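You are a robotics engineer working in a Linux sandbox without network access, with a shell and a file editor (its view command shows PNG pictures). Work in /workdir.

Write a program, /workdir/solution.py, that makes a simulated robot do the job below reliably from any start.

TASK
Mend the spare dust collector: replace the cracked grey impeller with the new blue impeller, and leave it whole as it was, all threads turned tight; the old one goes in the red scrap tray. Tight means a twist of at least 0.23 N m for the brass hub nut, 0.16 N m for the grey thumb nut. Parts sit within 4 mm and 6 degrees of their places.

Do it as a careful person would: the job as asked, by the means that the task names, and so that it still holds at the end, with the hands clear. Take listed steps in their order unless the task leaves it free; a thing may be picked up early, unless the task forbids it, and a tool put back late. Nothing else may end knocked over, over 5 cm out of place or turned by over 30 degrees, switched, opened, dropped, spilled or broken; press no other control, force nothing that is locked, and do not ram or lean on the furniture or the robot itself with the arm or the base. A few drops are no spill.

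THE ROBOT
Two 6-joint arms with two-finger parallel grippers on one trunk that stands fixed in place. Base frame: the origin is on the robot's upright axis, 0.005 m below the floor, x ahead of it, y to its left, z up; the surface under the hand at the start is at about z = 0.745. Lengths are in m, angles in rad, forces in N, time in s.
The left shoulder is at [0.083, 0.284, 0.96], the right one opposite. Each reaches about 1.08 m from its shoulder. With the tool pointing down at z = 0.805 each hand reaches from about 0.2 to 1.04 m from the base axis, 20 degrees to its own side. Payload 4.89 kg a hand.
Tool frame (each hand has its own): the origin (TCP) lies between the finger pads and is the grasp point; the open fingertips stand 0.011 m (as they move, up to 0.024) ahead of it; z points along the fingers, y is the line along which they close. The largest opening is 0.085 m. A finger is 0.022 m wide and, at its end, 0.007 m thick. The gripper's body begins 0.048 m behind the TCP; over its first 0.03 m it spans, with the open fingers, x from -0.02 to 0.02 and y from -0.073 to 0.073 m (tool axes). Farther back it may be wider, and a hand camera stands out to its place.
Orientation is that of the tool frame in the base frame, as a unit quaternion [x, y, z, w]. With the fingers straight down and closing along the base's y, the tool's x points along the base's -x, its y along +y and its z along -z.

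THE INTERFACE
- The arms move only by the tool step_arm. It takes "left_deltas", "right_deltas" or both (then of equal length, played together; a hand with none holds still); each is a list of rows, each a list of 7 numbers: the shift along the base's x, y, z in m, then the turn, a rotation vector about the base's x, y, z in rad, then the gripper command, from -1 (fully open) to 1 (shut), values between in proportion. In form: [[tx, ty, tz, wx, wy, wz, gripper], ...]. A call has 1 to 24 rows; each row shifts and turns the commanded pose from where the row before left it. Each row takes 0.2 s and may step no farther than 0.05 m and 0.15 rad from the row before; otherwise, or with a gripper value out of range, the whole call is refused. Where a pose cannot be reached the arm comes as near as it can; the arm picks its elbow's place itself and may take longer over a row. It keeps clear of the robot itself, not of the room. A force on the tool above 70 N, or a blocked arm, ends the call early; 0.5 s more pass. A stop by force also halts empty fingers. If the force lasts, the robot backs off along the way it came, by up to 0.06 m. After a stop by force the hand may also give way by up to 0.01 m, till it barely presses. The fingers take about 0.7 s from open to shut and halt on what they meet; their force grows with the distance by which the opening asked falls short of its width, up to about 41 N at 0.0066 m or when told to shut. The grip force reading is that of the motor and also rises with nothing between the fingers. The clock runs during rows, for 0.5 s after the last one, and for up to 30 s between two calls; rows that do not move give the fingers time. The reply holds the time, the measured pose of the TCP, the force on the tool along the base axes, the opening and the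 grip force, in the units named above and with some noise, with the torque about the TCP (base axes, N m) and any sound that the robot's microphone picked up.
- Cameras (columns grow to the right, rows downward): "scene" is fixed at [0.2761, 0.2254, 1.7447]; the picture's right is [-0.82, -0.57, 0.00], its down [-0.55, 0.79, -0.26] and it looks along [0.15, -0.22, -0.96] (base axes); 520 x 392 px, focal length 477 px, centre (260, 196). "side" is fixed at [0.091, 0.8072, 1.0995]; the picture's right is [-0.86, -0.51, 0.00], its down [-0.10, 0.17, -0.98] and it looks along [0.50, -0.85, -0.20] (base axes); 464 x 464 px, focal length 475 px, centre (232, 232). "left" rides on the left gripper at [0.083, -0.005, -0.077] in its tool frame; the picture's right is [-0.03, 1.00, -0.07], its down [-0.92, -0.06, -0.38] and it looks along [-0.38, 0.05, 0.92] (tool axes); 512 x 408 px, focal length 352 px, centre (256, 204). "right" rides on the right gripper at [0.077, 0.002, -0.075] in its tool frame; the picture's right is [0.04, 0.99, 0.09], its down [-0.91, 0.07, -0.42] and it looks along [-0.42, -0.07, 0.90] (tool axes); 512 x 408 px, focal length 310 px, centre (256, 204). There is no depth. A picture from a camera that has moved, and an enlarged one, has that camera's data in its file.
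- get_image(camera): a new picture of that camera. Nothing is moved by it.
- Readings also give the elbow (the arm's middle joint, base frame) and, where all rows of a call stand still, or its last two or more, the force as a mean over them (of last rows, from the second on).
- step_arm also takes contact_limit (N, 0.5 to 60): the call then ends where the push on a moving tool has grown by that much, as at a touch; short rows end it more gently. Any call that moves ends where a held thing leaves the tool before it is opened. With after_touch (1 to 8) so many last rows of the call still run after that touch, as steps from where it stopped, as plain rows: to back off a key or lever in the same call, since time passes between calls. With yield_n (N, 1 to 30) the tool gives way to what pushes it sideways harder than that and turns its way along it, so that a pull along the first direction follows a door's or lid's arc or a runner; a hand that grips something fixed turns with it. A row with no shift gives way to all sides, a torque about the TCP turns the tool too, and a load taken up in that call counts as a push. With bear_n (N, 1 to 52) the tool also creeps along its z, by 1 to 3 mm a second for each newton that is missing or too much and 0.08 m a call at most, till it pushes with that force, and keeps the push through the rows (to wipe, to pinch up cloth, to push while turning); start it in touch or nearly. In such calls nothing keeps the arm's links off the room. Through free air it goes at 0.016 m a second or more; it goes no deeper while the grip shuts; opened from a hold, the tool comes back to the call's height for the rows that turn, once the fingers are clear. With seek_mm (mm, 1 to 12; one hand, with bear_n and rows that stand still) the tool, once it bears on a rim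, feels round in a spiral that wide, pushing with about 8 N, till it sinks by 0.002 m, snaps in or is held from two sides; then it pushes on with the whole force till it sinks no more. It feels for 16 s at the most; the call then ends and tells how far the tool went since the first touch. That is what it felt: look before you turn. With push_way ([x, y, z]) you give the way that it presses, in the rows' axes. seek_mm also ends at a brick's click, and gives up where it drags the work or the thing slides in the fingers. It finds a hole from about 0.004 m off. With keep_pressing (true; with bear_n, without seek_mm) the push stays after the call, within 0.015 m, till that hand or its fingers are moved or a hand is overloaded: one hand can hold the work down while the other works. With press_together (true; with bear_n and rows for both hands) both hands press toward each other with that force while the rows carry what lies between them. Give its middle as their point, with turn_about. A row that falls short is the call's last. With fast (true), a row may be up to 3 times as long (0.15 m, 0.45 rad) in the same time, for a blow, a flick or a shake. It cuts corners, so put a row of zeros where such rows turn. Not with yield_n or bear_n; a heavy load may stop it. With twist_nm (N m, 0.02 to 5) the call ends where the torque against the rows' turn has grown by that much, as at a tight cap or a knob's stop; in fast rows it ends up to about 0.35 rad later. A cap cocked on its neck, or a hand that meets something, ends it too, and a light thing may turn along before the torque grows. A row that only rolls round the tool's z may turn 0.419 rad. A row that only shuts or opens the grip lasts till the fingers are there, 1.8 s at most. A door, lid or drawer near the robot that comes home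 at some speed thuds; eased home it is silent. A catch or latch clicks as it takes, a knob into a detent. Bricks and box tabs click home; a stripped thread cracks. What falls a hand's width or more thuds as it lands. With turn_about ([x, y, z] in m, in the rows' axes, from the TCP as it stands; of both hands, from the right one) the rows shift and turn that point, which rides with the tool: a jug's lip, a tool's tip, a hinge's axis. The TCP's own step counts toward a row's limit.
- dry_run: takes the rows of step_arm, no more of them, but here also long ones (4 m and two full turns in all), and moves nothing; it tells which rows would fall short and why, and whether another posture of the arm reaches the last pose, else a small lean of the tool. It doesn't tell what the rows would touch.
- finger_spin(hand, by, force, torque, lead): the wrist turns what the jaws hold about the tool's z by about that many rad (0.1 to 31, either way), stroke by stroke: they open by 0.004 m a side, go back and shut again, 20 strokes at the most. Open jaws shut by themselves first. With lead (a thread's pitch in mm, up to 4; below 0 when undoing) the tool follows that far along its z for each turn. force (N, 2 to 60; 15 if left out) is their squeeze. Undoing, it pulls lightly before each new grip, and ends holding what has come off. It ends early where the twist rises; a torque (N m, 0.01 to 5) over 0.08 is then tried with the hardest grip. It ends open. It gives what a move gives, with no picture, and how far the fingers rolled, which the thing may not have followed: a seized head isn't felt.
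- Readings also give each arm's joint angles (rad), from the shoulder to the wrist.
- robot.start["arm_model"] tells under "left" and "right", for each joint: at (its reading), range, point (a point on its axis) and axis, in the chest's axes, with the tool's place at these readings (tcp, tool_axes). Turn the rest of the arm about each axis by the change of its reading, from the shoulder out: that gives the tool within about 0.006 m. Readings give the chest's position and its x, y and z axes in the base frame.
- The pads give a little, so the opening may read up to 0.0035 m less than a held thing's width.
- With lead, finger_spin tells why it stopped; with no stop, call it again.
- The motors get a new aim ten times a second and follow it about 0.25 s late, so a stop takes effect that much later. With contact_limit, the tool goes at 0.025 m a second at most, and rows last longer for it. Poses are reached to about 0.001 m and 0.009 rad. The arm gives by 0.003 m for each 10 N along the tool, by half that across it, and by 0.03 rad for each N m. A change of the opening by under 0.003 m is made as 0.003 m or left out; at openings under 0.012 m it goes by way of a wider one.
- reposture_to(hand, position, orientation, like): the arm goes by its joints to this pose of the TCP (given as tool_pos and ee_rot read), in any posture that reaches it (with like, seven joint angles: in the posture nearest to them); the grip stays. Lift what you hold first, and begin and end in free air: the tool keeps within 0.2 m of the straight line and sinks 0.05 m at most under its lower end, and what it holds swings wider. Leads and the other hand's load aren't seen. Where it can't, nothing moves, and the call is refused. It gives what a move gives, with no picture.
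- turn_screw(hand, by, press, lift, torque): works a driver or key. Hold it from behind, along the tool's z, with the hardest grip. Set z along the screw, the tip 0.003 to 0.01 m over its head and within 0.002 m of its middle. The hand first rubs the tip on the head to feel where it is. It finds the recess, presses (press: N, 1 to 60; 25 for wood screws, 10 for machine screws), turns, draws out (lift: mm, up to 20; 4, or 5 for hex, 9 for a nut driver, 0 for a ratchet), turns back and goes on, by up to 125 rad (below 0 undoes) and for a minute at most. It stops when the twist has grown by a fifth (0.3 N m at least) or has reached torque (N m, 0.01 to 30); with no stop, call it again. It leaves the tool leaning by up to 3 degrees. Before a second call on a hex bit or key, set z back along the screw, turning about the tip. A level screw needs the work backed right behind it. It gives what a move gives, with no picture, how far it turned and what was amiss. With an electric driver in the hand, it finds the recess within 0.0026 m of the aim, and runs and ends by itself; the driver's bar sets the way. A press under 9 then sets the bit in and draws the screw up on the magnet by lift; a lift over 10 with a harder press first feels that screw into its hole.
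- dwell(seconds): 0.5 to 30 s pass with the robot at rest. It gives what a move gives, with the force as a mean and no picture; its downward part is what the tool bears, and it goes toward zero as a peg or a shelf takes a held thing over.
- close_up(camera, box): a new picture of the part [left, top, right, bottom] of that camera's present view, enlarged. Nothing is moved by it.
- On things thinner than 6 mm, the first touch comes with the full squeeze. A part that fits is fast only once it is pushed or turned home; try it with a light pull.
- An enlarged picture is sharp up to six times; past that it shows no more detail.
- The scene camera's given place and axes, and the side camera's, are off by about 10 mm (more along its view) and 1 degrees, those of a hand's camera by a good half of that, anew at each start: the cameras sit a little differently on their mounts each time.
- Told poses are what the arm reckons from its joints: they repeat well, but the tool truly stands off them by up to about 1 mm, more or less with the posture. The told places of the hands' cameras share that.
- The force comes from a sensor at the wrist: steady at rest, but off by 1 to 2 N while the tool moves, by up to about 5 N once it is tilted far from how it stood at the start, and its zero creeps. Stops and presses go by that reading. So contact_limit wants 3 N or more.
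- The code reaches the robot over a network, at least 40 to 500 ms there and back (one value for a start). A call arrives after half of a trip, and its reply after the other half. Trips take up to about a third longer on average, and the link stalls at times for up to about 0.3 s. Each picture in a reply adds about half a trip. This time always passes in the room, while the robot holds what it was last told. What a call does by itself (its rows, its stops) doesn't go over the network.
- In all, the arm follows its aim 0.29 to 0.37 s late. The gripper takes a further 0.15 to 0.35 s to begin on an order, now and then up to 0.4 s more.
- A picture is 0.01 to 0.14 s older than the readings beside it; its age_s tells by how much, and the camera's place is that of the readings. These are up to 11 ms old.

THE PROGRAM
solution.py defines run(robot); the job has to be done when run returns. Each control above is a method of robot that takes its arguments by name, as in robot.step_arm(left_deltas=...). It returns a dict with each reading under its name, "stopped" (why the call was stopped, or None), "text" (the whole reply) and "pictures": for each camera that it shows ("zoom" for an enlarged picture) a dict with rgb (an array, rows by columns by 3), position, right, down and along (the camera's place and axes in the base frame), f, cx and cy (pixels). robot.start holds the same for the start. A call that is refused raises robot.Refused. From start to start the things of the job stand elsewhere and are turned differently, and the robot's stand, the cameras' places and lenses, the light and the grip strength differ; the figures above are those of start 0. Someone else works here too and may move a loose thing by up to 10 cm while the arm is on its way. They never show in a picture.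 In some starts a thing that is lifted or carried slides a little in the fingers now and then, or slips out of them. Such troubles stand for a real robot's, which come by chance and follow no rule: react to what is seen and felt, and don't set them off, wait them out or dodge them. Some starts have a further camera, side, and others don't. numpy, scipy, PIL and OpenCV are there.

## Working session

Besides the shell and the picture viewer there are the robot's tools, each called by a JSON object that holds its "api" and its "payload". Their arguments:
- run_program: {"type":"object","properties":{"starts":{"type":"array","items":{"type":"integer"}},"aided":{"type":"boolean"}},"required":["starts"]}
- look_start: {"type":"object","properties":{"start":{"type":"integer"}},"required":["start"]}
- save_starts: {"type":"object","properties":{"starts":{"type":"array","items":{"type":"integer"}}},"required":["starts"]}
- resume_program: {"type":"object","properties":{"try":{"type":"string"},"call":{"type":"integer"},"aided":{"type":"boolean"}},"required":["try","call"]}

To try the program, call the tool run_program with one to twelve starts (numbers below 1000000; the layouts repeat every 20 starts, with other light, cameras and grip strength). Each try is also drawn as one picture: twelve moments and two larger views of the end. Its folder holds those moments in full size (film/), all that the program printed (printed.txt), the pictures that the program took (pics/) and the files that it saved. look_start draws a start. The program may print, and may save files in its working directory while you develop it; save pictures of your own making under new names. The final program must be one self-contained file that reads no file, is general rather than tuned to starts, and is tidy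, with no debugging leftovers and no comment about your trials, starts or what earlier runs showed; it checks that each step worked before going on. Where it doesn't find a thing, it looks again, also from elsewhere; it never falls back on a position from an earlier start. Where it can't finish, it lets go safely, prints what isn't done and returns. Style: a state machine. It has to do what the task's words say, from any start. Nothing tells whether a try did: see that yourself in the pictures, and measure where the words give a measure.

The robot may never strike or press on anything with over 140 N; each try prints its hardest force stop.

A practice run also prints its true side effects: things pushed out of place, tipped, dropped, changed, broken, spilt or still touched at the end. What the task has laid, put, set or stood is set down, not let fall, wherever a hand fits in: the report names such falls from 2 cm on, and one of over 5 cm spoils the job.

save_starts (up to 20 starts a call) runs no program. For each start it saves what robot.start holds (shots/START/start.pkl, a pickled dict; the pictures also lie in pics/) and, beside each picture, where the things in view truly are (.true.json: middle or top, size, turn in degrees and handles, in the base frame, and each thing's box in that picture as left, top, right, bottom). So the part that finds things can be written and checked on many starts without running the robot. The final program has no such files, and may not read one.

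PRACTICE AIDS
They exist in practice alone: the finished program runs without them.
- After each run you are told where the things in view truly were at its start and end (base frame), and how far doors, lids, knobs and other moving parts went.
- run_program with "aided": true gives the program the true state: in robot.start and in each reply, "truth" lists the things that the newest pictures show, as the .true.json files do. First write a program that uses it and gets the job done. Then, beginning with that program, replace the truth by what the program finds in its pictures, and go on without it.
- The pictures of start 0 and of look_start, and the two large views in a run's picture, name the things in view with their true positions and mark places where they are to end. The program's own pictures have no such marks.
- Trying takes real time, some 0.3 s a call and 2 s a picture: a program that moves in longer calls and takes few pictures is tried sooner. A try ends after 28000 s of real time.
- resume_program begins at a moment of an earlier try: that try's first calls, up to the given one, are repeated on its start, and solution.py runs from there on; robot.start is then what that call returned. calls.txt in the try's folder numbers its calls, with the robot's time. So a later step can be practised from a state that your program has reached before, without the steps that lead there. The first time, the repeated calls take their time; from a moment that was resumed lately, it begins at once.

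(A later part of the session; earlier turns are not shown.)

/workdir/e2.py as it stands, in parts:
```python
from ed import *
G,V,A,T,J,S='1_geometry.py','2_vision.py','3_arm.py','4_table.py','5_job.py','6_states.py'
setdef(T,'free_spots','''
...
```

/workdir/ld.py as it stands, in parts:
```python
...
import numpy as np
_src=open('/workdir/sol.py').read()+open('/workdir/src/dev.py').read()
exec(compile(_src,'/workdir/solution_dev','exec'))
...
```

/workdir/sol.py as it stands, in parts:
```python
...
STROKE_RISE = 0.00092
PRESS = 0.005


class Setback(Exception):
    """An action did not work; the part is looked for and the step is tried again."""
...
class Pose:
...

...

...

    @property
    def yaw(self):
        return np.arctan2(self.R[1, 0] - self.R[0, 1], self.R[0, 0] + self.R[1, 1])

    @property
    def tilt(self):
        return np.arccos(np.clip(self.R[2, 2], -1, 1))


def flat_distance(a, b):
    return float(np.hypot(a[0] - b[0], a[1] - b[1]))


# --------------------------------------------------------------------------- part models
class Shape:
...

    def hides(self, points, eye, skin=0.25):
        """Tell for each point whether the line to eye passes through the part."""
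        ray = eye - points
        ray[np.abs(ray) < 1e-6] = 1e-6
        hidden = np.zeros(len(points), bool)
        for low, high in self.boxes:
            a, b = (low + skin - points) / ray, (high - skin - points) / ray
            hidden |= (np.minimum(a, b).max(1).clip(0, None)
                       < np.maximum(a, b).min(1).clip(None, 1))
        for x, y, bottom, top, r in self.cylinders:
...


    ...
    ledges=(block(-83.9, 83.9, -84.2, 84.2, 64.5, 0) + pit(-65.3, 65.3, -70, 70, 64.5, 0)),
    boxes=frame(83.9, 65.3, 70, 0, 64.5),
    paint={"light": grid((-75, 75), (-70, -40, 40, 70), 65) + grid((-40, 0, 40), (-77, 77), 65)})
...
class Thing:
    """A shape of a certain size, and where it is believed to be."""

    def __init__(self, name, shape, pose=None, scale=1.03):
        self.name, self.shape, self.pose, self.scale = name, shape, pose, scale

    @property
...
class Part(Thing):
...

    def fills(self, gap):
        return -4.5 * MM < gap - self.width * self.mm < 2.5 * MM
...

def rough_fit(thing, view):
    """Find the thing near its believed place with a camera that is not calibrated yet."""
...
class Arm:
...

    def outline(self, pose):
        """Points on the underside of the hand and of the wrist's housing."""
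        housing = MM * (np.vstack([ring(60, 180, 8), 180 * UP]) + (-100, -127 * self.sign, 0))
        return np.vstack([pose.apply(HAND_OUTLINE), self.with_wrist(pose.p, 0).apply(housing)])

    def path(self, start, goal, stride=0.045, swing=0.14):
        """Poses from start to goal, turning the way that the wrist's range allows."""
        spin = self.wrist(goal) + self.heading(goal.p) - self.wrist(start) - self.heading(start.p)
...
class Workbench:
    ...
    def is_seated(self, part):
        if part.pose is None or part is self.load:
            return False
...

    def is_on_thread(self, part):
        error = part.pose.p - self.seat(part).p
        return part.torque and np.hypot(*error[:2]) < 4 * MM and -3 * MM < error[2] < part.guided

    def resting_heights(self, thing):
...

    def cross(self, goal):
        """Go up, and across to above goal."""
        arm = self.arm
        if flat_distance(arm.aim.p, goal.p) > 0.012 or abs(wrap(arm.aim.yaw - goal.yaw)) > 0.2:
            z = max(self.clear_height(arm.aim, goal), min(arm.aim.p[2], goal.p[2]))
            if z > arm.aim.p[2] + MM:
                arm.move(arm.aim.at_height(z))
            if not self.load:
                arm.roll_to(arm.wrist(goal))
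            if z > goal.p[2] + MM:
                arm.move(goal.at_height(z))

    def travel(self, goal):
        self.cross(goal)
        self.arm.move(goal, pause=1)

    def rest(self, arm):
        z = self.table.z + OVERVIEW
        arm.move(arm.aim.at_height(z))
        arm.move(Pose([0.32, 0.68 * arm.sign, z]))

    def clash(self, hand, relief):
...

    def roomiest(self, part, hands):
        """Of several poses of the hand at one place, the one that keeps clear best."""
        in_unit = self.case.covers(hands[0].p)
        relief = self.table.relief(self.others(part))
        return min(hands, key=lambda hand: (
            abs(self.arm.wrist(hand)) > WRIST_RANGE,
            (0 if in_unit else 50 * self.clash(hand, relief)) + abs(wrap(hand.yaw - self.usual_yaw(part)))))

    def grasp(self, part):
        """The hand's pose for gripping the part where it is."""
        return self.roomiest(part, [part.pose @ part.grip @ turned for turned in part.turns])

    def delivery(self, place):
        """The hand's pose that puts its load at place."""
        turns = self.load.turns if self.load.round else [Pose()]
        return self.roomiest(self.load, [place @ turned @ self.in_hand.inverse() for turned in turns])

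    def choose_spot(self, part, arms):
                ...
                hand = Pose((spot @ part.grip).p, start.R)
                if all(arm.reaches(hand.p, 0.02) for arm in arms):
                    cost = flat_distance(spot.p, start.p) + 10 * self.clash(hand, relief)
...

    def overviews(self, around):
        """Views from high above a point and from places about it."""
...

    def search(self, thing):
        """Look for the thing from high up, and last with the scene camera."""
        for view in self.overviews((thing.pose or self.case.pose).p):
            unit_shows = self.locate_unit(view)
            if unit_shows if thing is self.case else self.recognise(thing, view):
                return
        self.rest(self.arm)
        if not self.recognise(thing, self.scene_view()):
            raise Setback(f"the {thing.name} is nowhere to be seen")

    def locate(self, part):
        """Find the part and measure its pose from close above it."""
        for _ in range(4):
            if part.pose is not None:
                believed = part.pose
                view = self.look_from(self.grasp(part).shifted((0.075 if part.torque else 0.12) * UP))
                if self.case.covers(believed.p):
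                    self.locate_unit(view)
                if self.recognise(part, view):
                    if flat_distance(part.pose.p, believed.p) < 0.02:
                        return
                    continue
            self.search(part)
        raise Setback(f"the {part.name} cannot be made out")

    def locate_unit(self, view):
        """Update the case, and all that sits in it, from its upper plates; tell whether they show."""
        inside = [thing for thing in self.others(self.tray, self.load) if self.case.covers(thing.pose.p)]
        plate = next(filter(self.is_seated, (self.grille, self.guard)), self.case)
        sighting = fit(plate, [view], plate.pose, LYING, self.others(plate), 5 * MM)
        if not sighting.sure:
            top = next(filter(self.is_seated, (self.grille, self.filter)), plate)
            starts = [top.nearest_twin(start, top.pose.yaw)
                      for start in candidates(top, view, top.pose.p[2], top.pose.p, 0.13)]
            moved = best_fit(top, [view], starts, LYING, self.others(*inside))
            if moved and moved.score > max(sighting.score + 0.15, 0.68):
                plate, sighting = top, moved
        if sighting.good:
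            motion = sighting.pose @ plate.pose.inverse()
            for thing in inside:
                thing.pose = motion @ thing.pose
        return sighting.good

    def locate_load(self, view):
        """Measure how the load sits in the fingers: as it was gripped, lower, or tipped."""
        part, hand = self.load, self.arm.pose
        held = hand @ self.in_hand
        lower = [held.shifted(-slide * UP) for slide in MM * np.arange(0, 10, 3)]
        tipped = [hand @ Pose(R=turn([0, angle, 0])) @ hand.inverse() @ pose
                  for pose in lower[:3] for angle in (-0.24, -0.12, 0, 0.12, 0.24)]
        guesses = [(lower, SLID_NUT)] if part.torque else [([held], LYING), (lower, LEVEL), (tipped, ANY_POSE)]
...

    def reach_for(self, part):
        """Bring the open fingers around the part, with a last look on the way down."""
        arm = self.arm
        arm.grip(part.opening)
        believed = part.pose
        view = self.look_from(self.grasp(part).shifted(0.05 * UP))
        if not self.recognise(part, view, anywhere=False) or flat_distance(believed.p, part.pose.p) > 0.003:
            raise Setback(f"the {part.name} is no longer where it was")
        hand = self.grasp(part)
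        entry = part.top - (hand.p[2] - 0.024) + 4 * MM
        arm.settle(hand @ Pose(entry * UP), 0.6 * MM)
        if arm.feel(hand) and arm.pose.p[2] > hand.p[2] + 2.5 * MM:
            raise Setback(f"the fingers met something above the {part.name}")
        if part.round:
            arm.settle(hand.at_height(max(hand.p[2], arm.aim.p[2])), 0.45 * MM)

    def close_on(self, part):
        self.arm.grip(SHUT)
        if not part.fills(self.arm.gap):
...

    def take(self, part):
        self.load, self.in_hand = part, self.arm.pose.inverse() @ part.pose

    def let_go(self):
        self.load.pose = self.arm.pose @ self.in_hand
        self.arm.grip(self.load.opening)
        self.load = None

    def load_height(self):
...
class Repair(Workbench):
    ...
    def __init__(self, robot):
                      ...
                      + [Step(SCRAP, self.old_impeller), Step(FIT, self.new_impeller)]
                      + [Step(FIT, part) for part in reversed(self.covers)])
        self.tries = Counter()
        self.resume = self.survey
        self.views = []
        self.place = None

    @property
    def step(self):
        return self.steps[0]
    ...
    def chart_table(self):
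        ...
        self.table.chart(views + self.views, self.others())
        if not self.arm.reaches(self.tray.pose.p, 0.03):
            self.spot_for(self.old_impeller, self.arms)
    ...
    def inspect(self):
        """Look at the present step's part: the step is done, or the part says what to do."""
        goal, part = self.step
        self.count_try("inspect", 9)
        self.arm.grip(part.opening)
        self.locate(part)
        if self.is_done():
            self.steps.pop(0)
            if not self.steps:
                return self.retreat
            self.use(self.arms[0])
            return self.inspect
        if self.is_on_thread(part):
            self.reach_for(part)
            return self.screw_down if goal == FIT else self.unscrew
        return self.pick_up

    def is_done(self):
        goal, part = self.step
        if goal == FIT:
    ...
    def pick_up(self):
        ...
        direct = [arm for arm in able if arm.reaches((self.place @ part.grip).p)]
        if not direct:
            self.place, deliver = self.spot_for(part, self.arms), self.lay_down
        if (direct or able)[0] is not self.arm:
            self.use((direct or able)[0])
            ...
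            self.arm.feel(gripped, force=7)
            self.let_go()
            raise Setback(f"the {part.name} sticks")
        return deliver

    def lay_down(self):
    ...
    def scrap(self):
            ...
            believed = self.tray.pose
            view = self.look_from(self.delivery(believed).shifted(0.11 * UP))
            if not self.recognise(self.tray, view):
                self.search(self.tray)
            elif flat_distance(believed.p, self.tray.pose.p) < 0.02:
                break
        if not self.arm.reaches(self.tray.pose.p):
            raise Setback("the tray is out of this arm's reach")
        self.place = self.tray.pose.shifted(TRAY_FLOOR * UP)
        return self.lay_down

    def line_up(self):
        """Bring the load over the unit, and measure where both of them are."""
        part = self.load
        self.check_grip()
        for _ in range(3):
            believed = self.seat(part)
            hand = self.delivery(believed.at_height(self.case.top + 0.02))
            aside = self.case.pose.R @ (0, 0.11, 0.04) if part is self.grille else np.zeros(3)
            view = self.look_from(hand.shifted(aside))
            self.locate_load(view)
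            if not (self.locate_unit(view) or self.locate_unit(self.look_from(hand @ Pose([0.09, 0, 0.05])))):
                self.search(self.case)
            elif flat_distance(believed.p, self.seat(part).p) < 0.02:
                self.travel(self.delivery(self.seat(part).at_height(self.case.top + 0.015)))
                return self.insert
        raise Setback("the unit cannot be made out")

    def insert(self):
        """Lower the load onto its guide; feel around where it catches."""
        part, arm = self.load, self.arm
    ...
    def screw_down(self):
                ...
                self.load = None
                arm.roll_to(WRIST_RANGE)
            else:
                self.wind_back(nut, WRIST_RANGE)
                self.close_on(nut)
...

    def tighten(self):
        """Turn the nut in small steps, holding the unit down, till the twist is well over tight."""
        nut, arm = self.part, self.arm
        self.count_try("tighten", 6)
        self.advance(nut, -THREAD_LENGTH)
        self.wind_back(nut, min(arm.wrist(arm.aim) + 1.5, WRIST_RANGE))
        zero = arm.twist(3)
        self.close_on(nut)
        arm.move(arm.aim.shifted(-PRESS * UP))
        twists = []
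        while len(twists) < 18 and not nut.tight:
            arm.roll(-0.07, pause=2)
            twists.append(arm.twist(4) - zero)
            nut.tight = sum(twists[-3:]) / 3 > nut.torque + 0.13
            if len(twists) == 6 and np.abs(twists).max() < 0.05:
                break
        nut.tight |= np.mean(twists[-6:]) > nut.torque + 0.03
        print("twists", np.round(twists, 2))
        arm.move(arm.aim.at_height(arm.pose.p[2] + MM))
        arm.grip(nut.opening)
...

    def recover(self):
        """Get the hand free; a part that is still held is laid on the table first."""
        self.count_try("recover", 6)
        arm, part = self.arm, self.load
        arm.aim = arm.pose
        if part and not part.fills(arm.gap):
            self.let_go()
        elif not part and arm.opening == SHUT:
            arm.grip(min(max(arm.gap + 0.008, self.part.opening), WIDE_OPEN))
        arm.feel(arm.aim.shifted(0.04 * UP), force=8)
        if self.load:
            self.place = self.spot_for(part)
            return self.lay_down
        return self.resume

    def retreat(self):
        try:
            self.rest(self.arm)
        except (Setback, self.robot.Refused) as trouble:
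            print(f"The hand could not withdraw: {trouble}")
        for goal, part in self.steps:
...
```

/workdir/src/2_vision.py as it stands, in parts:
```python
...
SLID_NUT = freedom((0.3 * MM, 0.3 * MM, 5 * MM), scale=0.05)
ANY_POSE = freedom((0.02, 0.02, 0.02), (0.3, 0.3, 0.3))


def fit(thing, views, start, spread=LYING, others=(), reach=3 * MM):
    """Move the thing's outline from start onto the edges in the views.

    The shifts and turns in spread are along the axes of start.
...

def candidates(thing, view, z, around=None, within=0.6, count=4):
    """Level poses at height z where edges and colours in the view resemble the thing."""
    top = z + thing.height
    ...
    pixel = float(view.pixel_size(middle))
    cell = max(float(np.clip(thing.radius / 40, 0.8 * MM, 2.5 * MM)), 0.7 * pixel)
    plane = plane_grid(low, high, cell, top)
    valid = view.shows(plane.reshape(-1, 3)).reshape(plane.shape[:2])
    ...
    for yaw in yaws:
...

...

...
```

View /workdir/v/m.png

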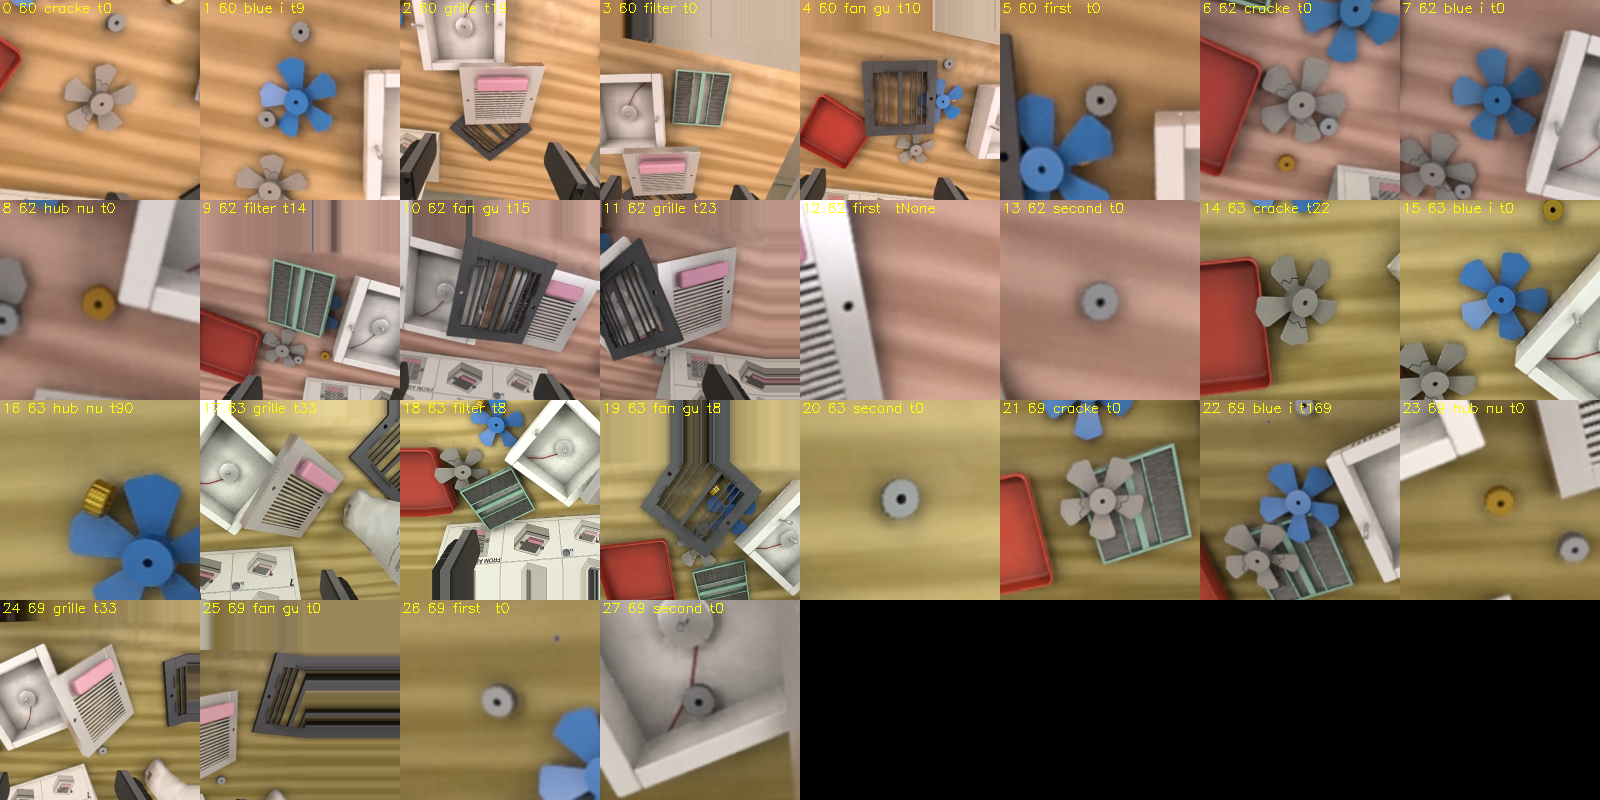

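```bash
cd /workdir
cat > e3.py <<'E'
from ed import *
G,V,A,T,J,S='1_geometry.py','2_vision.py','3_arm.py','4_table.py','5_job.py','6_states.py'
rep(V,'''def candidates(thing, view, z, around=None, within=0.6, count=4):
    """Level poses at height z where edges and colours in the view resemble the thing."""''','''def candidates(thing, view, z, around=None, within=0.6, count=4, tips=UPRIGHT):
    """Poses at height z, tipped as in tips, where edges and colours resemble the thing."""''')
rep(V,'''    cell = max(float(np.clip(thing.radius / 40, 0.8 * MM, 2.5 * MM)), 0.7 * pixel)
''','''    cell = max(thing.radius / (45 if tips is UPRIGHT else 28), 0.8 * MM, 0.7 * pixel)
''')
rep(V,'''    best, best_yaw = np.full(valid.shape, -1.0), np.zeros(valid.shape)
    local, tangents = thing.shape.outline(1e5 * UP, cell / thing.mm / 3)
    upper = local[:, 2] > 0
    for yaw in yaws:
        pose = Pose([*middle[:2], z], yaw=yaw)
        way = tangents[upper] @ pose.R.T
        response = edge_layer * stamp(pose, local[upper], -(way[:, 0] - 1j * way[:, 1]) ** 2)
        for name, points in thing.shape.paint.items():
            response += layers[name] * stamp(pose, points, 0.3)
        score = fft.ifft2(response).real[:valid.shape[0], :valid.shape[1]]
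        best_yaw[score > best] = yaw
        best = np.maximum(best, score)
''','''    turns = [turn(tip) @ turn(yaw * UP) for tip in tips for yaw in yaws]
    best, best_turn = np.full(valid.shape, -1.0), np.zeros(valid.shape, int)
    for number, R in enumerate(turns):
        pose, eye = Pose([*middle[:2], z], R), 1e5 * R[2]
        local, tangents = thing.shape.outline(eye, cell / thing.mm / 3)
        seen = (local[:, 2] > 0) & ~thing.shape.hides(local, eye)
        way = tangents[seen] @ R.T
        response = edge_layer * stamp(pose, local[seen], -(way[:, 0] - 1j * way[:, 1]) ** 2)
        for name, points in thing.shape.paint.items():
            response += layers[name] * stamp(pose, points, 0.3)
        score = fft.ifft2(response).real[:valid.shape[0], :valid.shape[1]]
        best_turn[score > best] = number
        best = np.maximum(best, score)
''')
rep(V,'Pose([*plane[i, j, :2], z], yaw=best_yaw[i, j])','Pose([*plane[i, j, :2], z], turns[best_turn[i, j]])')
rep(V,'''ANY_POSE = freedom((0.02, 0.02, 0.02), (0.3, 0.3, 0.3))
''','''ANY_POSE = freedom((0.02, 0.02, 0.02), (0.3, 0.3, 0.3))

UPRIGHT = np.zeros((1, 3))
LEANING = np.vstack([UPRIGHT, ring(0.28, 0, 6), ring(0.56, 0, 12)])
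ON_EDGE = ring(np.pi / 2, 0, 16)[:8]
''')
rep(V,'''def calibrate(''','''def fallen_fit(thing, views, around, table_z):
    """Find the thing near around in whatever way it has come to lie, or give None."""
    tips = LEANING if thing.shape.folds else np.vstack([LEANING[::3], ON_EDGE])
    step = 0.02 if thing.shape.folds else 0.01
    starts = [start for z in table_z + np.arange(0, 0.115, step)
              for start in candidates(thing, views[0], z, around, 0.14, 3, tips)]
    reach = max(thing.radius / 15, 4 * MM)
    if thing.shape.folds:
        starts = [fit(thing, views[:1], start, ANY_POSE, reach=reach).pose for start in starts]
    sightings = sorted((fit(thing, views, start, ANY_POSE, reach=reach) for start in starts),
                       key=lambda sighting: sighting.score)
    return best_fit(thing, views, [sighting.pose for sighting in sightings[-4:]], ANY_POSE)


def calibrate(''')
E
python3 e3.py && ./build.sh dev && cat > t18.py <<'E'
from drops import *
sel=[int(a) for a in sys.argv[2:]]
for k,(r,name,p,ns) in enumerate(drops()):
    if (k not in sel) if sel else k%2!=int(sys.argv[1]): continue
    vs=[r.view(n) for n in ns]; t=truth_of(vs,name,p); j=r.job(ns[0]); part=[q for q in j.parts if q.name==name][0]
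    t0=time.time(); s=fallen_fit(part,vs,p,j.table.z)
    c=s and s.pose.apply([0,0,part.height*(1 if name=='grille' else .5)])
    print(k,name[:8],'%.0fs'%(time.time()-t0),'true tilt',t and t['tilt'],'off %.0f'%(1e3*flat_distance(t['centre'],p)) if t else '', s and 'tilt %.0f sup %.2f paint %.2f share %.2f err %s'%(np.degrees(s.pose.tilt),s.support,s.paint,s.share,t and ((c-t['centre'])*1e3).round()),flush=True)
E
export OMP_NUM_THREADS=1; (python3 t18.py 0 > v/a.txt 2>&1 & python3 t18.py 1 > v/b.txt 2>&1; wait); sort -n v/a.txt v/b.txt
```

```text
0 cracked  4s true tilt 0 off 154 tilt 0 sup 0.98 paint 1.00 share 1.00 err [ 2. -0.  1.]
1 blue imp 4s true tilt 9 off 61 tilt 8 sup 0.96 paint 1.00 share 1.00 err [ 1. -2. -0.]
2 grille 10s true tilt 19 off 61 tilt 19 sup 0.97 paint 1.00 share 1.00 err [-1. -0.  0.]
3 filter 6s true tilt 0 off 86 tilt 0 sup 1.00 paint 1.00 share 1.00 err [-1. -1. -1.]
4 fan guar 6s true tilt 10 off 53 tilt 10 sup 0.98 paint 1.00 share 1.00 err [-0.  0. -2.]
5 first th 2s true tilt 0 off 56 tilt 8 sup 0.97 paint 1.00 share 1.00 err [ 0.  1. -0.]
6 cracked  4s true tilt 0 off 28 tilt 0 sup 0.96 paint 1.00 share 1.00 err [3. 2. 1.]
7 blue imp 4s true tilt 0 off 39 tilt 0 sup 0.95 paint 1.00 share 1.00 err [-1. -2.  0.]
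8 hub nut 2s true tilt 0 off 63 tilt 2 sup 0.80 paint 0.76 share 1.00 err [ 1. -1. -0.]
9 filter 6s true tilt 14 off 60 tilt 14 sup 0.97 paint 1.00 share 1.00 err [ 1. -0. -0.]
10 fan guar 7s true tilt 15 off 48 tilt 15 sup 0.94 paint 1.00 share 0.99 err [ 1. -1. -2.]
11 grille 10s true tilt 23 off 118 None
12 first th 2s true tilt None  tilt 4 sup 0.92 paint 1.00 share 1.00 err None
13 second t 2s true tilt 0 off 39 tilt 5 sup 0.97 paint 1.00 share 1.00 err [ 0. -0. -0.]
14 cracked  4s true tilt 22 off 53 tilt 21 sup 0.96 paint 1.00 share 1.00 err [ 1.  1. -0.]
15 blue imp 4s true tilt 0 off 38 tilt 0 sup 0.98 paint 1.00 share 1.00 err [-2.  3. -0.]
16 hub nut 2s true tilt 90 off 126 tilt 36 sup 0.75 paint 0.71 share 1.00 err [0. 6. 5.]
17 grille 10s true tilt 33 off 74 tilt 33 sup 0.96 paint 1.00 share 1.00 err [-1. -0. -0.]
18 filter 6s true tilt 8 off 171 tilt 8 sup 0.98 paint 1.00 share 1.00 err [-1.  1.  0.]
19 fan guar 7s true tilt 8 off 88 tilt 8 sup 0.97 paint 1.00 share 0.83 err [-1. -0. -2.]
20 second t 2s true tilt 0 off 116 tilt 2 sup 0.98 paint 1.00 share 1.00 err [-1. -1. -0.]
21 cracked  4s true tilt 0 off 43 tilt 0 sup 0.97 paint 1.00 share 1.00 err [-1.  2. -0.]
22 blue imp 4s true tilt 169 off 105 tilt 12 sup 0.73 paint 0.98 share 1.00 err [1. 1. 7.]
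23 hub nut 2s true tilt 0 off 99 tilt 2 sup 1.00 paint 1.00 share 1.00 err [ 1. -0. -1.]
24 grille 10s true tilt 33 off 89 tilt 33 sup 0.95 paint 1.00 share 1.00 err [0. 0. 1.]
25 fan guar 6s true tilt 0 off 294 None
26 first th 2s true tilt 0 off 159 tilt 2 sup 0.96 paint 0.98 share 1.00 err [ 0. -0. -1.]
27 second t 2s true tilt 0 off 43 tilt 4 sup 0.95 paint 1.00 share 1.00 err [-0. -1.  0.]
```

```bash
cd /workdir && cat > t19.py <<'E'
from drops import *
ims=[]
for k,(r,name,p,ns) in enumerate(drops()):
    if k not in (8,12,16): continue
    vs=[r.view(n) for n in ns]; t=truth_of(vs,name,p); j=r.job(ns[0]); part=[q for q in j.parts if q.name==name][0]
    s=fallen_fit(part,vs,p,j.table.z)
    if k==16:
        ss=[fit(part,vs,Pose(t['centre'],turn(e))@Pose((0,0,-.0055)),ANY_POSE) for e in ring(np.pi/2,0,16)]; s=max(ss,key=lambda s:s.score)
    print(k,S(s))
    for v in vs:
        im=draw(v,[th(part,s)],k=4); c=v.project(s.pose.p)*4; ims.append(cv2.getRectSubPix(im,(240,240),(float(c[0]),float(c[1]))))
sheet(ims,6,240,240)
E
python3 t19.py
```

```text
8 [0.6059 0.0113 0.7321] yaw -0.00 tilt 2.5 sc 1.008 sup 0.80 paint 0.76 share 1.00
12 [0.4197 0.1092 0.7327] yaw -0.96 tilt 3.8 sc 1.008 sup 0.92 paint 1.00 share 1.00
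16 [ 0.3774 -0.0067  0.7476] yaw -5.73 tilt 87.4 sc 1.001 sup 0.94 paint 0.92 share 1.00
```

View /workdir/v/m.png

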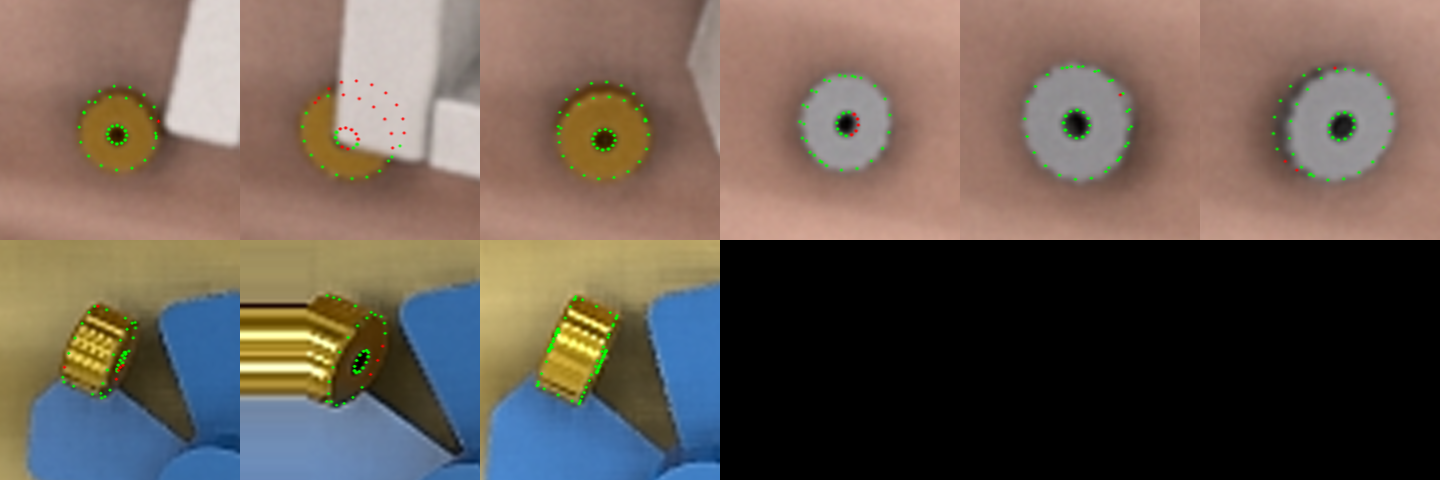

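```bash
cd /workdir && cat > e4.py <<'E'
from ed import *
G,V,A,T,J,S='1_geometry.py','2_vision.py','3_arm.py','4_table.py','5_job.py','6_states.py'
rep(G,'''    boxes=frame(83.9, 65.3, 70, 0, 64.5),''','''    boxes=(frame(83.9, 65.3, 70, 0, 64.5)
           + [((x - 2.5, -2.5, 64), (x + 2.5, 2.5, STUD_TOP)) for x in (-STUD_X, STUD_X)]),''')
rep(G,'''    """A shape of a certain size, and where it is believed to be."""

    def __init__(self, name, shape, pose=None, scale=1.03):
        self.name, self.shape, self.pose, self.scale = name, shape, pose, scale
''','''    """A shape of a certain size, where it is believed to be, and whether it may lie askew."""

    def __init__(self, name, shape, pose=None, scale=1.03):
        self.name, self.shape, self.pose, self.scale = name, shape, pose, scale
        self.askew = False
''')
rep(G,'''    def hides(self, points, eye, skin=0.25):
        local = self.pose.inverse()
        return self.shape.hides(local.apply(points) / self.mm, local.apply(eye) / self.mm, skin)

    @property
    def top(self):
        highest = max([self.shape.height, *(high[2] for _, high in self.shape.boxes)])
        return self.pose.p[2] + highest * self.mm
''','''    @property
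    def full_height(self):
        return max([self.shape.height, *(high[2] for _, high in self.shape.boxes)]) * self.mm

    @property
    def top(self):
        return self.pose.p[2] + self.full_height + self.radius * np.sin(self.pose.tilt)

    def hides(self, points, eye, skin=0.25):
        local = self.pose.inverse()
        return self.shape.hides(local.apply(points) / self.mm, local.apply(eye) / self.mm, skin)
''')
rep(G,'''    def fills(self, gap):''','''    @property
    def on_edge(self):
        return bool(self.torque) and self.pose.tilt > 0.9

    def grasps(self):
        """The poses of the hand that grip the part where it is."""
        if self.on_edge:
            x, y, _ = self.pose.R[:, 2]
            point = self.pose.apply(self.height / 2 * UP) + EDGE_GRIP * UP
            return [Pose(point, yaw=np.arctan2(y, x) + half) for half in (0, np.pi)]
        return [self.pose @ self.grip @ turned for turned in self.turns]

    def fills(self, gap):''')
rep(G,'''PRESS = 0.005
''','''PRESS = 0.005
EDGE_GRIP = 0.02
TOPPLE = 0.72
''')
setdef(V,'fallen_fit','''
def fallen_fit(thing, views, around, others):
    """Find the thing near the table point around, in whatever way it has come to lie."""
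    is_nut = not thing.shape.folds
    tips = np.vstack([LEANING[::3], ON_EDGE]) if is_nut else LEANING
    reach = max(thing.radius / 15, 4 * MM)
    starts = [start for rise in np.arange(0, 0.115, 0.01 if is_nut else 0.02)
              for start in candidates(thing, views[0], around[2] + rise, around, 0.14, 3, tips)]
    if not is_nut:
        starts = [fit(thing, views[:1], start, ANY_POSE, others, reach).pose for start in starts]
    rough = apart_from_twins([fit(thing, views, start, ANY_POSE, others, reach) for start in starts],
                             thing, others)
    starts = [sighting.pose for sighting in sorted(rough, key=lambda s: s.score)[-4:]]
    if is_nut and starts:
        half = thing.height / 2 * UP
        starts += [Pose(starts[-1].apply(half), turn(tip)) @ Pose(-half) for tip in tips]
    return best_fit(thing, views, starts, ANY_POSE, others)
''')
rep(V,'''def rough_fit(''','''def apart_from_twins(sightings, thing, others):
    """The sightings that are not of another thing of the same shape."""
    twins = [other for other in others if other.shape is thing.shape]
    return [s for s in sightings if not any(twin.covers(s.pose.p) for twin in twins)]


def rough_fit(''')
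setdef(A,'reaches','''
    def reaches(self, point):
        return 0.22 < flat_distance(point, self.shoulder) < 0.91

    def reaches_easily(self, point):
        return 0.31 < flat_distance(point, self.shoulder) < 0.885
''')
setdef(A,'outline','''
    def outline(self, pose):
        """Points on the underside of the hand and of the wrist's housing."""
        housing = MM * (np.vstack([ring(60, 0, 8), 0 * UP]) + (-100, -127 * self.sign, 0))
        return np.vstack([pose.apply(HAND_OUTLINE),
                          self.with_wrist(pose.apply(0.18 * UP), 0).apply(housing)])
''')
setdef(A,'twist','')
rep(A,'''    def reaches(self, point):''','''    @property
    def twist(self):
        """The torque with which the hand turns its load clockwise."""
        return float(self.read("ft_torque")[2])

    def reaches(self, point):''')
rep(J,'arm.reaches(hand.p, 0.02)','arm.reaches_easily(hand.p)')
rep(S,'self.arm.reaches(self.tray.pose.p, 0.03)','self.arm.reaches_easily(self.tray.pose.p)')
setdef(J,'cross','''
    def cross(self, goal):
        """Go up, and across to above goal."""
        arm = self.arm
        turned = np.linalg.norm(turn_vector(goal.R @ arm.aim.R.T))
        if flat_distance(arm.aim.p, goal.p) > 0.012 or turned > 0.2:
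            z = max(self.clear_height(arm.aim, goal), min(arm.aim.p[2], goal.p[2]))
            if z > arm.aim.p[2] + MM:
                arm.move(arm.aim.at_height(z))
            if not self.load:
                arm.roll_to(arm.wrist(goal))
            arm.move(goal.at_height(max(z, goal.p[2])))
''')
setdef(J,'travel','''
    def travel(self, goal):
        """Go to goal from above; by feel, where something may be in the way."""
        self.cross(goal)
        cramped = goal.p[2] < self.arm.aim.p[2] - MM and self.clash(goal, self.table.relief(())) > 0.1
        if cramped and self.arm.feel(goal, force=4, stride=5 * MM):
            raise Setback("the hand met something on its way down")
        self.arm.move(goal, pause=1)
''')
setdef(J,'roomiest','''
    def roomiest(self, part, hands):
        """Of several poses of the hand at one place, the one that keeps clear best."""
        others = self.others(part)
        relief = self.table.relief(others)
        in_unit = self.case.covers(hands[0].p) and not part.askew
        spread = part.opening / 2 + np.array([0, 0.005, 0.01])
        fingertips = grid((-0.012, 0, 0.012), (*spread, *-spread), -0.022)

        def cost(hand):
            blocked = sum(thing.hides(hand.apply(fingertips), hand.p + UP).sum() for thing in others)
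            return (abs(self.arm.wrist(hand)) > WRIST_RANGE, blocked,
                    (0 if in_unit else 50 * self.clash(hand, relief))
                    + abs(wrap(hand.yaw - self.usual_yaw(part))))

        return min(hands, key=cost)
''')
rep(J,'[part.pose @ part.grip @ turned for turned in part.turns]','part.grasps()')
rep(J,'''    def overviews(self''','''    def look_over(self, hand):
        """Look from that pose, or from above it where other things leave no room."""
        hand = Pose(self.arm.within_reach(hand.p), yaw=hand.yaw)
        depth = self.table.depth(self.outline(hand), self.table.relief(self.others(self.load))).max()
        return self.look_from(hand.shifted(max(depth + 0.01, 0) * UP))

    def overviews(self''')
setdef(J,'sightings','''
    def sightings(self, thing, view, anywhere):
        """Where the thing may lie in the view: at its believed place, or else level anywhere."""
        others = self.others(thing)
        heights = self.resting_heights(thing)

        def rests(point, bearer):
            return thing not in self.parts or self.bearer_at(point) is bearer

        starts = [thing.pose] if thing.askew else [
            thing.pose.levelled().at_height(z) for z, bearer in heights
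            if thing.pose and rests(thing.pose.p, bearer)]
        found = [fit(thing, [view], start, LYING, others, 4 * MM) for start in starts]
        if anywhere and not any(sighting.sure for sighting in found):
            strays = [fit(thing, [view], start, LYING, others) for z, bearer in heights
                      for start in candidates(thing, view, z)
                      if rests(start.p, bearer) and self.table.is_open(start.p)]
            found += [s for s in strays if thing.shape.folds or shows_bore(thing, s.pose, view)]
        return apart_from_twins([sighting for sighting in found if sighting.good], thing, others)
''')
setdef(J,'search','''
    def search(self, thing):
        """Look for the thing from high up, and last with the scene camera; tell whether it shows."""
        if any(self.recognise(thing, view) for view in self.overviews(thing.pose.p)):
            return True
        self.rest(self.arm)
        return self.recognise(thing, self.scene_view())

    def search_unit(self):
        """Look for the unit from high up, then measure its pose from close above it."""
        for view in self.overviews(self.case.pose.p):
            if self.locate_unit(view, within=0.4):
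                self.locate_unit(self.look_from(Pose(self.case.pose.p + 0.22 * UP)))
                return
''')
setdef(J,'locate','''
    def locate(self, part):
        """Find the part and measure its pose from close above it."""
        for _ in range(4):
            if part.askew:
                self.locate_fallen(part)
                if part.askew:
                    return
            believed = part.pose
            view = self.look_from(self.grasp(part).shifted((0.075 if part.torque else 0.12) * UP))
            if self.case.covers(believed.p) and not self.locate_unit(view):
                self.search_unit()
            if not self.recognise(part, view):
                part.askew = not self.search(part)
            elif flat_distance(part.pose.p, believed.p) < 0.02:
                return
        part.askew = True
        raise Setback(f"the {part.name} cannot be made out")

    def locate_fallen(self, part):
        """Find a part that may lean or lie on other things, going round its last known place."""
        part.pose = part.pose.levelled().at_height(self.table.z)
        self.arm.grip(WIDE_OPEN)
        places = part.pose.p + np.vstack([0 * UP, ring(0.2, 0, 6), ring(0.4, 0, 12)])
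        for around in filter(self.table.is_open, places):
            sighting = self.sight_fallen(part, around)
            if sighting and (sighting.score < 0.88 or flat_distance(sighting.pose.p, around) > 0.05):
                sighting = self.sight_fallen(part, sighting.pose.at_height(self.table.z).p)
            if sighting and sighting.score > 0.78:
                break
        else:
            part.askew = False
            raise Setback(f"the {part.name} is nowhere to be seen")
        self.arm.grip(part.opening)
        part.pose = part.nearest_twin(sighting.pose, part.pose.yaw)
        if part.pose.tilt < (0.2 if part.torque else 0.03):
            part.pose = part.pose.levelled()
            part.askew = not any(abs(z - part.pose.p[2]) < 2.5 * MM and self.bearer_at(part.pose.p) is bearer
                                 for z, bearer in self.resting_heights(part))

    def sight_fallen(self, part, around):
        height = 0.2 if part.torque else 0.25
        views = [self.look_over(Pose(around + (-0.02, aside, height + rise)))
                 for aside, rise in ((0, 0.05), (0.07, 0), (-0.07, 0))]
        return fallen_fit(part, views, around, self.others(part))
''')
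rep(J,'def locate_unit(self, view):','def locate_unit(self, view, within=0.13):')
rep(J,'top.pose.p, 0.13)]','top.pose.p, within)]')
rep(J,'''self.others(self.tray, self.load) if self.case.covers(thing.pose.p)]''','''self.others(self.tray, self.load)
                  if self.case.covers(thing.pose.p) and not thing.askew]''')
rep(J,'if part.pose is None or part is self.load:','if part.pose is None or part.askew or part is self.load:')
setdef(J,'is_on_thread','''
    def is_on_thread(self, part):
        return part.torque and not part.askew and flat_distance(part.pose.p, self.seat(part).p) < 5 * MM
''')
setdef(J,'reach_for','''
    def reach_for(self, part):
        """Bring the open fingers around the part, with a last look on the way down."""
        arm = self.arm
        arm.grip(part.opening)
        believed = part.pose
        self.travel(self.grasp(part) @ Pose(0.05 * UP))
        seen = self.recognise(part, arm.look(), anywhere=False)
        if not (seen or part.askew) or flat_distance(believed.p, part.pose.p) > 4 * MM:
            raise Setback(f"the {part.name} is no longer where it was")
        hand = min(part.grasps(), key=lambda grasp: abs(wrap(grasp.yaw - arm.aim.yaw)))
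        entry = part.full_height - part.grip.p[2] + 0.028 + 0.008 * part.askew
        arm.settle(hand @ Pose(entry * UP), 0.6 * MM)
        if arm.feel(hand) and arm.pose.p[2] > hand.p[2] + (5 if part.askew else 2.5) * MM:
            raise Setback(f"the fingers met something above the {part.name}")
        if part.round and not part.askew:
            arm.settle(hand.at_height(max(hand.p[2], arm.aim.p[2])), 0.45 * MM)
''')
setdef(J,'take','''
    def take(self, part):
        """Count the part as held; a nut taken on edge is to be set down leaning, so it topples flat."""
        self.load, self.in_hand = part, self.arm.pose.inverse() @ part.pose
        part.askew = part.on_edge
        if part.on_edge:
            self.in_hand = Pose(-EDGE_GRIP * UP, turn([0, -TOPPLE, 0])) @ Pose(-part.radius * UP)
''')
rep(S,'''                      + [Step(FIT, part) for part in reversed(self.covers)])''','''                      + [Step(FIT, part) for part in reversed(self.covers)]
                      + [Step(SCRAP, self.old_impeller)])''')
rep(S,'''        if self.is_done():
            self.steps.pop(0)
''','''        if self.is_done():
            self.steps.pop(0)
            part.spot = None
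''')
rep(S,'''        goal, part = self.step
        if goal == FIT:
            return self.is_seated(part) and (part.tight or not part.torque)
        if goal == SCRAP:
            return self.tray.covers(part.pose.p, -0.04) and part.pose.p[2] < self.table.z + 0.012
        return self.bearer_at(part.pose.p) is None and part.pose.p[2] < self.table.z + 3 * MM
''','''        goal, part = self.step
        if part.askew:
            return False
        if goal == FIT:
            return part.tight and self.is_on_thread(part) if part.torque else self.is_seated(part)
        if goal == SCRAP:
            return self.tray.covers(part.pose.p, -0.04)
        return self.bearer_at(part.pose.p) is None
''')
rep(S,'''        if not direct:
            self.place, deliver = self.spot_for(part, self.arms), self.lay_down
''','''        if not direct or part.on_edge:
            self.place, deliver = self.spot_for(part, direct[:1] or self.arms), self.lay_down
''')
rep(S,'''        self.reach_for(part)
        self.close_on(part)
        self.take(part)
        gripped = self.arm.aim
        rise = 6 * MM + part.guided * self.case.covers(part.pose.p)
''','''        rise = 0.04 if part.askew else 6 * MM + part.guided * self.case.covers(part.pose.p)
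        self.reach_for(part)
        self.close_on(part)
        self.take(part)
        gripped = self.arm.aim
''')
rep(S,'''            self.let_go()
            raise Setback(f"the {part.name} sticks")
        return deliver''','''            self.let_go()
            raise Setback(f"the {part.name} sticks")
        self.check_grip()
        return deliver''')
rep(S,'''            view = self.look_from(self.delivery(believed).shifted(0.11 * UP))
            if not self.recognise(self.tray, view):
                self.search(self.tray)
            elif flat_distance(believed.p, self.tray.pose.p) < 0.02:
                break
        if not self.arm.reaches(self.tray.pose.p):
            raise Setback("the tray is out of this arm's reach")
        self.place = self.tray.pose.shifted(TRAY_FLOOR * UP)
        return self.lay_down
''','''            view = self.look_from(self.delivery(believed).shifted(0.11 * UP))
            if not self.recognise(self.tray, view):
                self.search(self.tray)
            elif flat_distance(believed.p, self.tray.pose.p) < 0.02 and self.arm.reaches(believed.p):
                self.place = self.tray.pose.shifted(TRAY_FLOOR * UP)
                return self.lay_down
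        raise Setback("the tray is not to be found in this arm's reach")
''')
setdef(S,'line_up','''
    def line_up(self):
        """Bring the load over the unit, and measure where both of them are."""
        part = self.load
        for _ in range(3):
            believed = self.seat(part)
            hand = self.delivery(believed.at_height(self.case.top + 0.02))
            if part is self.grille:
                view = self.look_over(hand.shifted(self.case.pose.R @ (0, 0.12, 0.06)))
            else:
                view = self.look_from(hand)
            self.locate_load(view)
            if not (self.locate_unit(view) or self.tries[self.step, "recover"]):
                break
            if flat_distance(believed.p, self.seat(part).p) < 0.02:
                self.travel(self.delivery(self.seat(part).at_height(self.case.top + 0.015)))
                return self.insert
        raise Setback("the unit cannot be made out")
''')
setdef(S,'unscrew','''
    def loosen(self):
        """Turn the nut loose while holding the unit down."""
        nut, arm = self.part, self.arm
        self.wind_back(nut, -WRIST_RANGE)
        self.close_on(nut)
        gripped_z = arm.aim.p[2]
        arm.move(arm.aim.shifted(-PRESS * UP))
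        arm.roll(0.9, -1.5 * MM, swing=0.1)
        arm.move(arm.aim.at_height(gripped_z))
        nut.tight = False
        return self.unscrew

    def unscrew(self):
        """Turn the nut up its thread stroke by stroke, till a light pull lifts it."""
        nut, arm = self.part, self.arm
        for _ in range(11):
            if arm.roll(WRIST_RANGE - arm.wrist(arm.aim), STROKE_RISE, twist_nm=0.25):
                raise Setback(f"the {nut.name} does not turn freely")
            if self.advance(nut, STROKE_RISE) > THREAD_LENGTH - 0.5 * MM:
                self.take(nut)
                if not arm.feel(arm.aim.shifted(7 * MM * UP), stride=2 * MM):
                    self.in_hand, self.place = Pose(self.in_hand.p * UP), self.spot_for(nut)
                    return self.lay_down
                self.load = None
            self.wind_back(nut, -WRIST_RANGE)
            self.close_on(nut)
        raise Setback(f"the {nut.name} does not come off")
''')
rep(S,'self.screw_down if goal == FIT else self.unscrew','self.screw_down if goal == FIT else self.loosen')
rep(S,'''                arm.roll_to(WRIST_RANGE)
                raise Setback(f"the {nut.name} binds on its thread")
        raise Setback(f"the {nut.name} does not take its thread")''','''                break
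        self.steps.insert(0, Step(TAKE_OFF, nut))
        raise Setback(f"the {nut.name} does not run down its thread")''')
setdef(S,'tighten','''
    def tighten(self):
        """Turn the nut on in small steps, holding the unit down, till the twist is well over tight."""
        nut, arm = self.part, self.arm
        self.count_try("tighten", 6)
        self.advance(nut, -THREAD_LENGTH)
        self.wind_back(nut, min(arm.wrist(arm.aim) + 1.5, WRIST_RANGE))
        zero = arm.twist
        self.close_on(nut)
        arm.move(arm.aim.shifted(-PRESS * UP))
        twists = []
        while len(twists) < 18 and sum(twists[-5:-1]) / 4 < nut.torque + 0.1:
            arm.roll(-0.06, -0.1 * MM)
            twists.append(arm.twist - zero)
        nut.tight = np.mean(twists[-4:]) > nut.torque + 0.05 and twists[-1] > nut.torque / 2
        arm.move(arm.aim.at_height(arm.pose.p[2] + MM))
        arm.grip(nut.opening)
        return self.inspect if nut.tight else self.screw_down
''')
setdef(S,'recover','''
    def recover(self):
        """Get the hand free and look afresh; a part that is still held is laid on the table first."""
        self.count_try("recover", 7)
        arm, part = self.arm, self.part
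        arm.aim = arm.pose
        if self.load and not part.fills(arm.gap):
            self.let_go()
            part.askew = True
        elif not self.load:
            part.askew |= self.tries[self.step, "recover"] > 1
            if arm.opening == SHUT:
                arm.grip(min(max(arm.gap + 0.008, part.opening), WIDE_OPEN))
        arm.feel(arm.aim @ Pose(0.04 * UP), force=8)
        self.unit_in_doubt = True
        if self.load:
            self.place = self.spot_for(part)
            return self.lay_down
        return self.resume
''')
rep(S,'''        self.place = None

''','''        self.place = None
        self.unit_in_doubt = False

''')
rep(S,'''        self.arm.grip(part.opening)
        self.locate(part)
''','''        self.arm.grip(part.opening)
        if self.unit_in_doubt and not (part.askew and not part.round):
            self.use(self.arms[0])
            self.search_unit()
            self.unit_in_doubt = False
        self.locate(part)
''')
rep(S,'self.count_try("inspect", 9)','self.count_try("inspect", 14)')
s=open('/workdir/src/dev.py').read()
a=s.index('_twist = Arm.twist'); b=s.index('RESUME = None')
s=s[:a]+'''_tighten = Repair.tighten
def _tg(self):
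    n0 = self.robot.n; r = _tighten(self); sys.stdout.flush()
    T = [float(l.split(' T [')[1].split(']')[0].split(',')[2]) for l in open('log.txt') if l.startswith('  #') and ' T [' in l and int(l.split()[0][1:]) > n0 and ' w-0.06' in l]
    print('TIGHT', self.part.name, self.part.tight, ' '.join('%d' % (100 * t) for t in T))
    return r
Repair.tighten = _tg
'''+s[b:]
s=s.replace("insert unscrew","insert loosen unscrew")
open('/workdir/src/dev.py','w').write(s)
E
python3 e4.py && ./build.sh dev && python3 -m pyflakes sol.py 2>&1 | head; cat t11.py
```

```text
python3.13: No module named pyflakes
from res import *
r=Run('010_start53')
for name,gs in (('case',[(214,216),(267,269),(300,333,351),(503,)]),('guard',[(195,197),(209,508,510),(529,)]),('filter',[(176,178),(192,532,534),(553,)]),('grille',[(157,159),(172,557,559),(685,687)]),
   ('hub_nut',[(214,216),(262,338,340),(503,)]),('0',[(49,51),(102,921,923),(1050,)]),('new_impeller',[(289,291),(333,351)])):
    print(name); g=[grp(r,name,ns) for ns in gs]; residuals(g[0][0],[x[1] for x in g])
```

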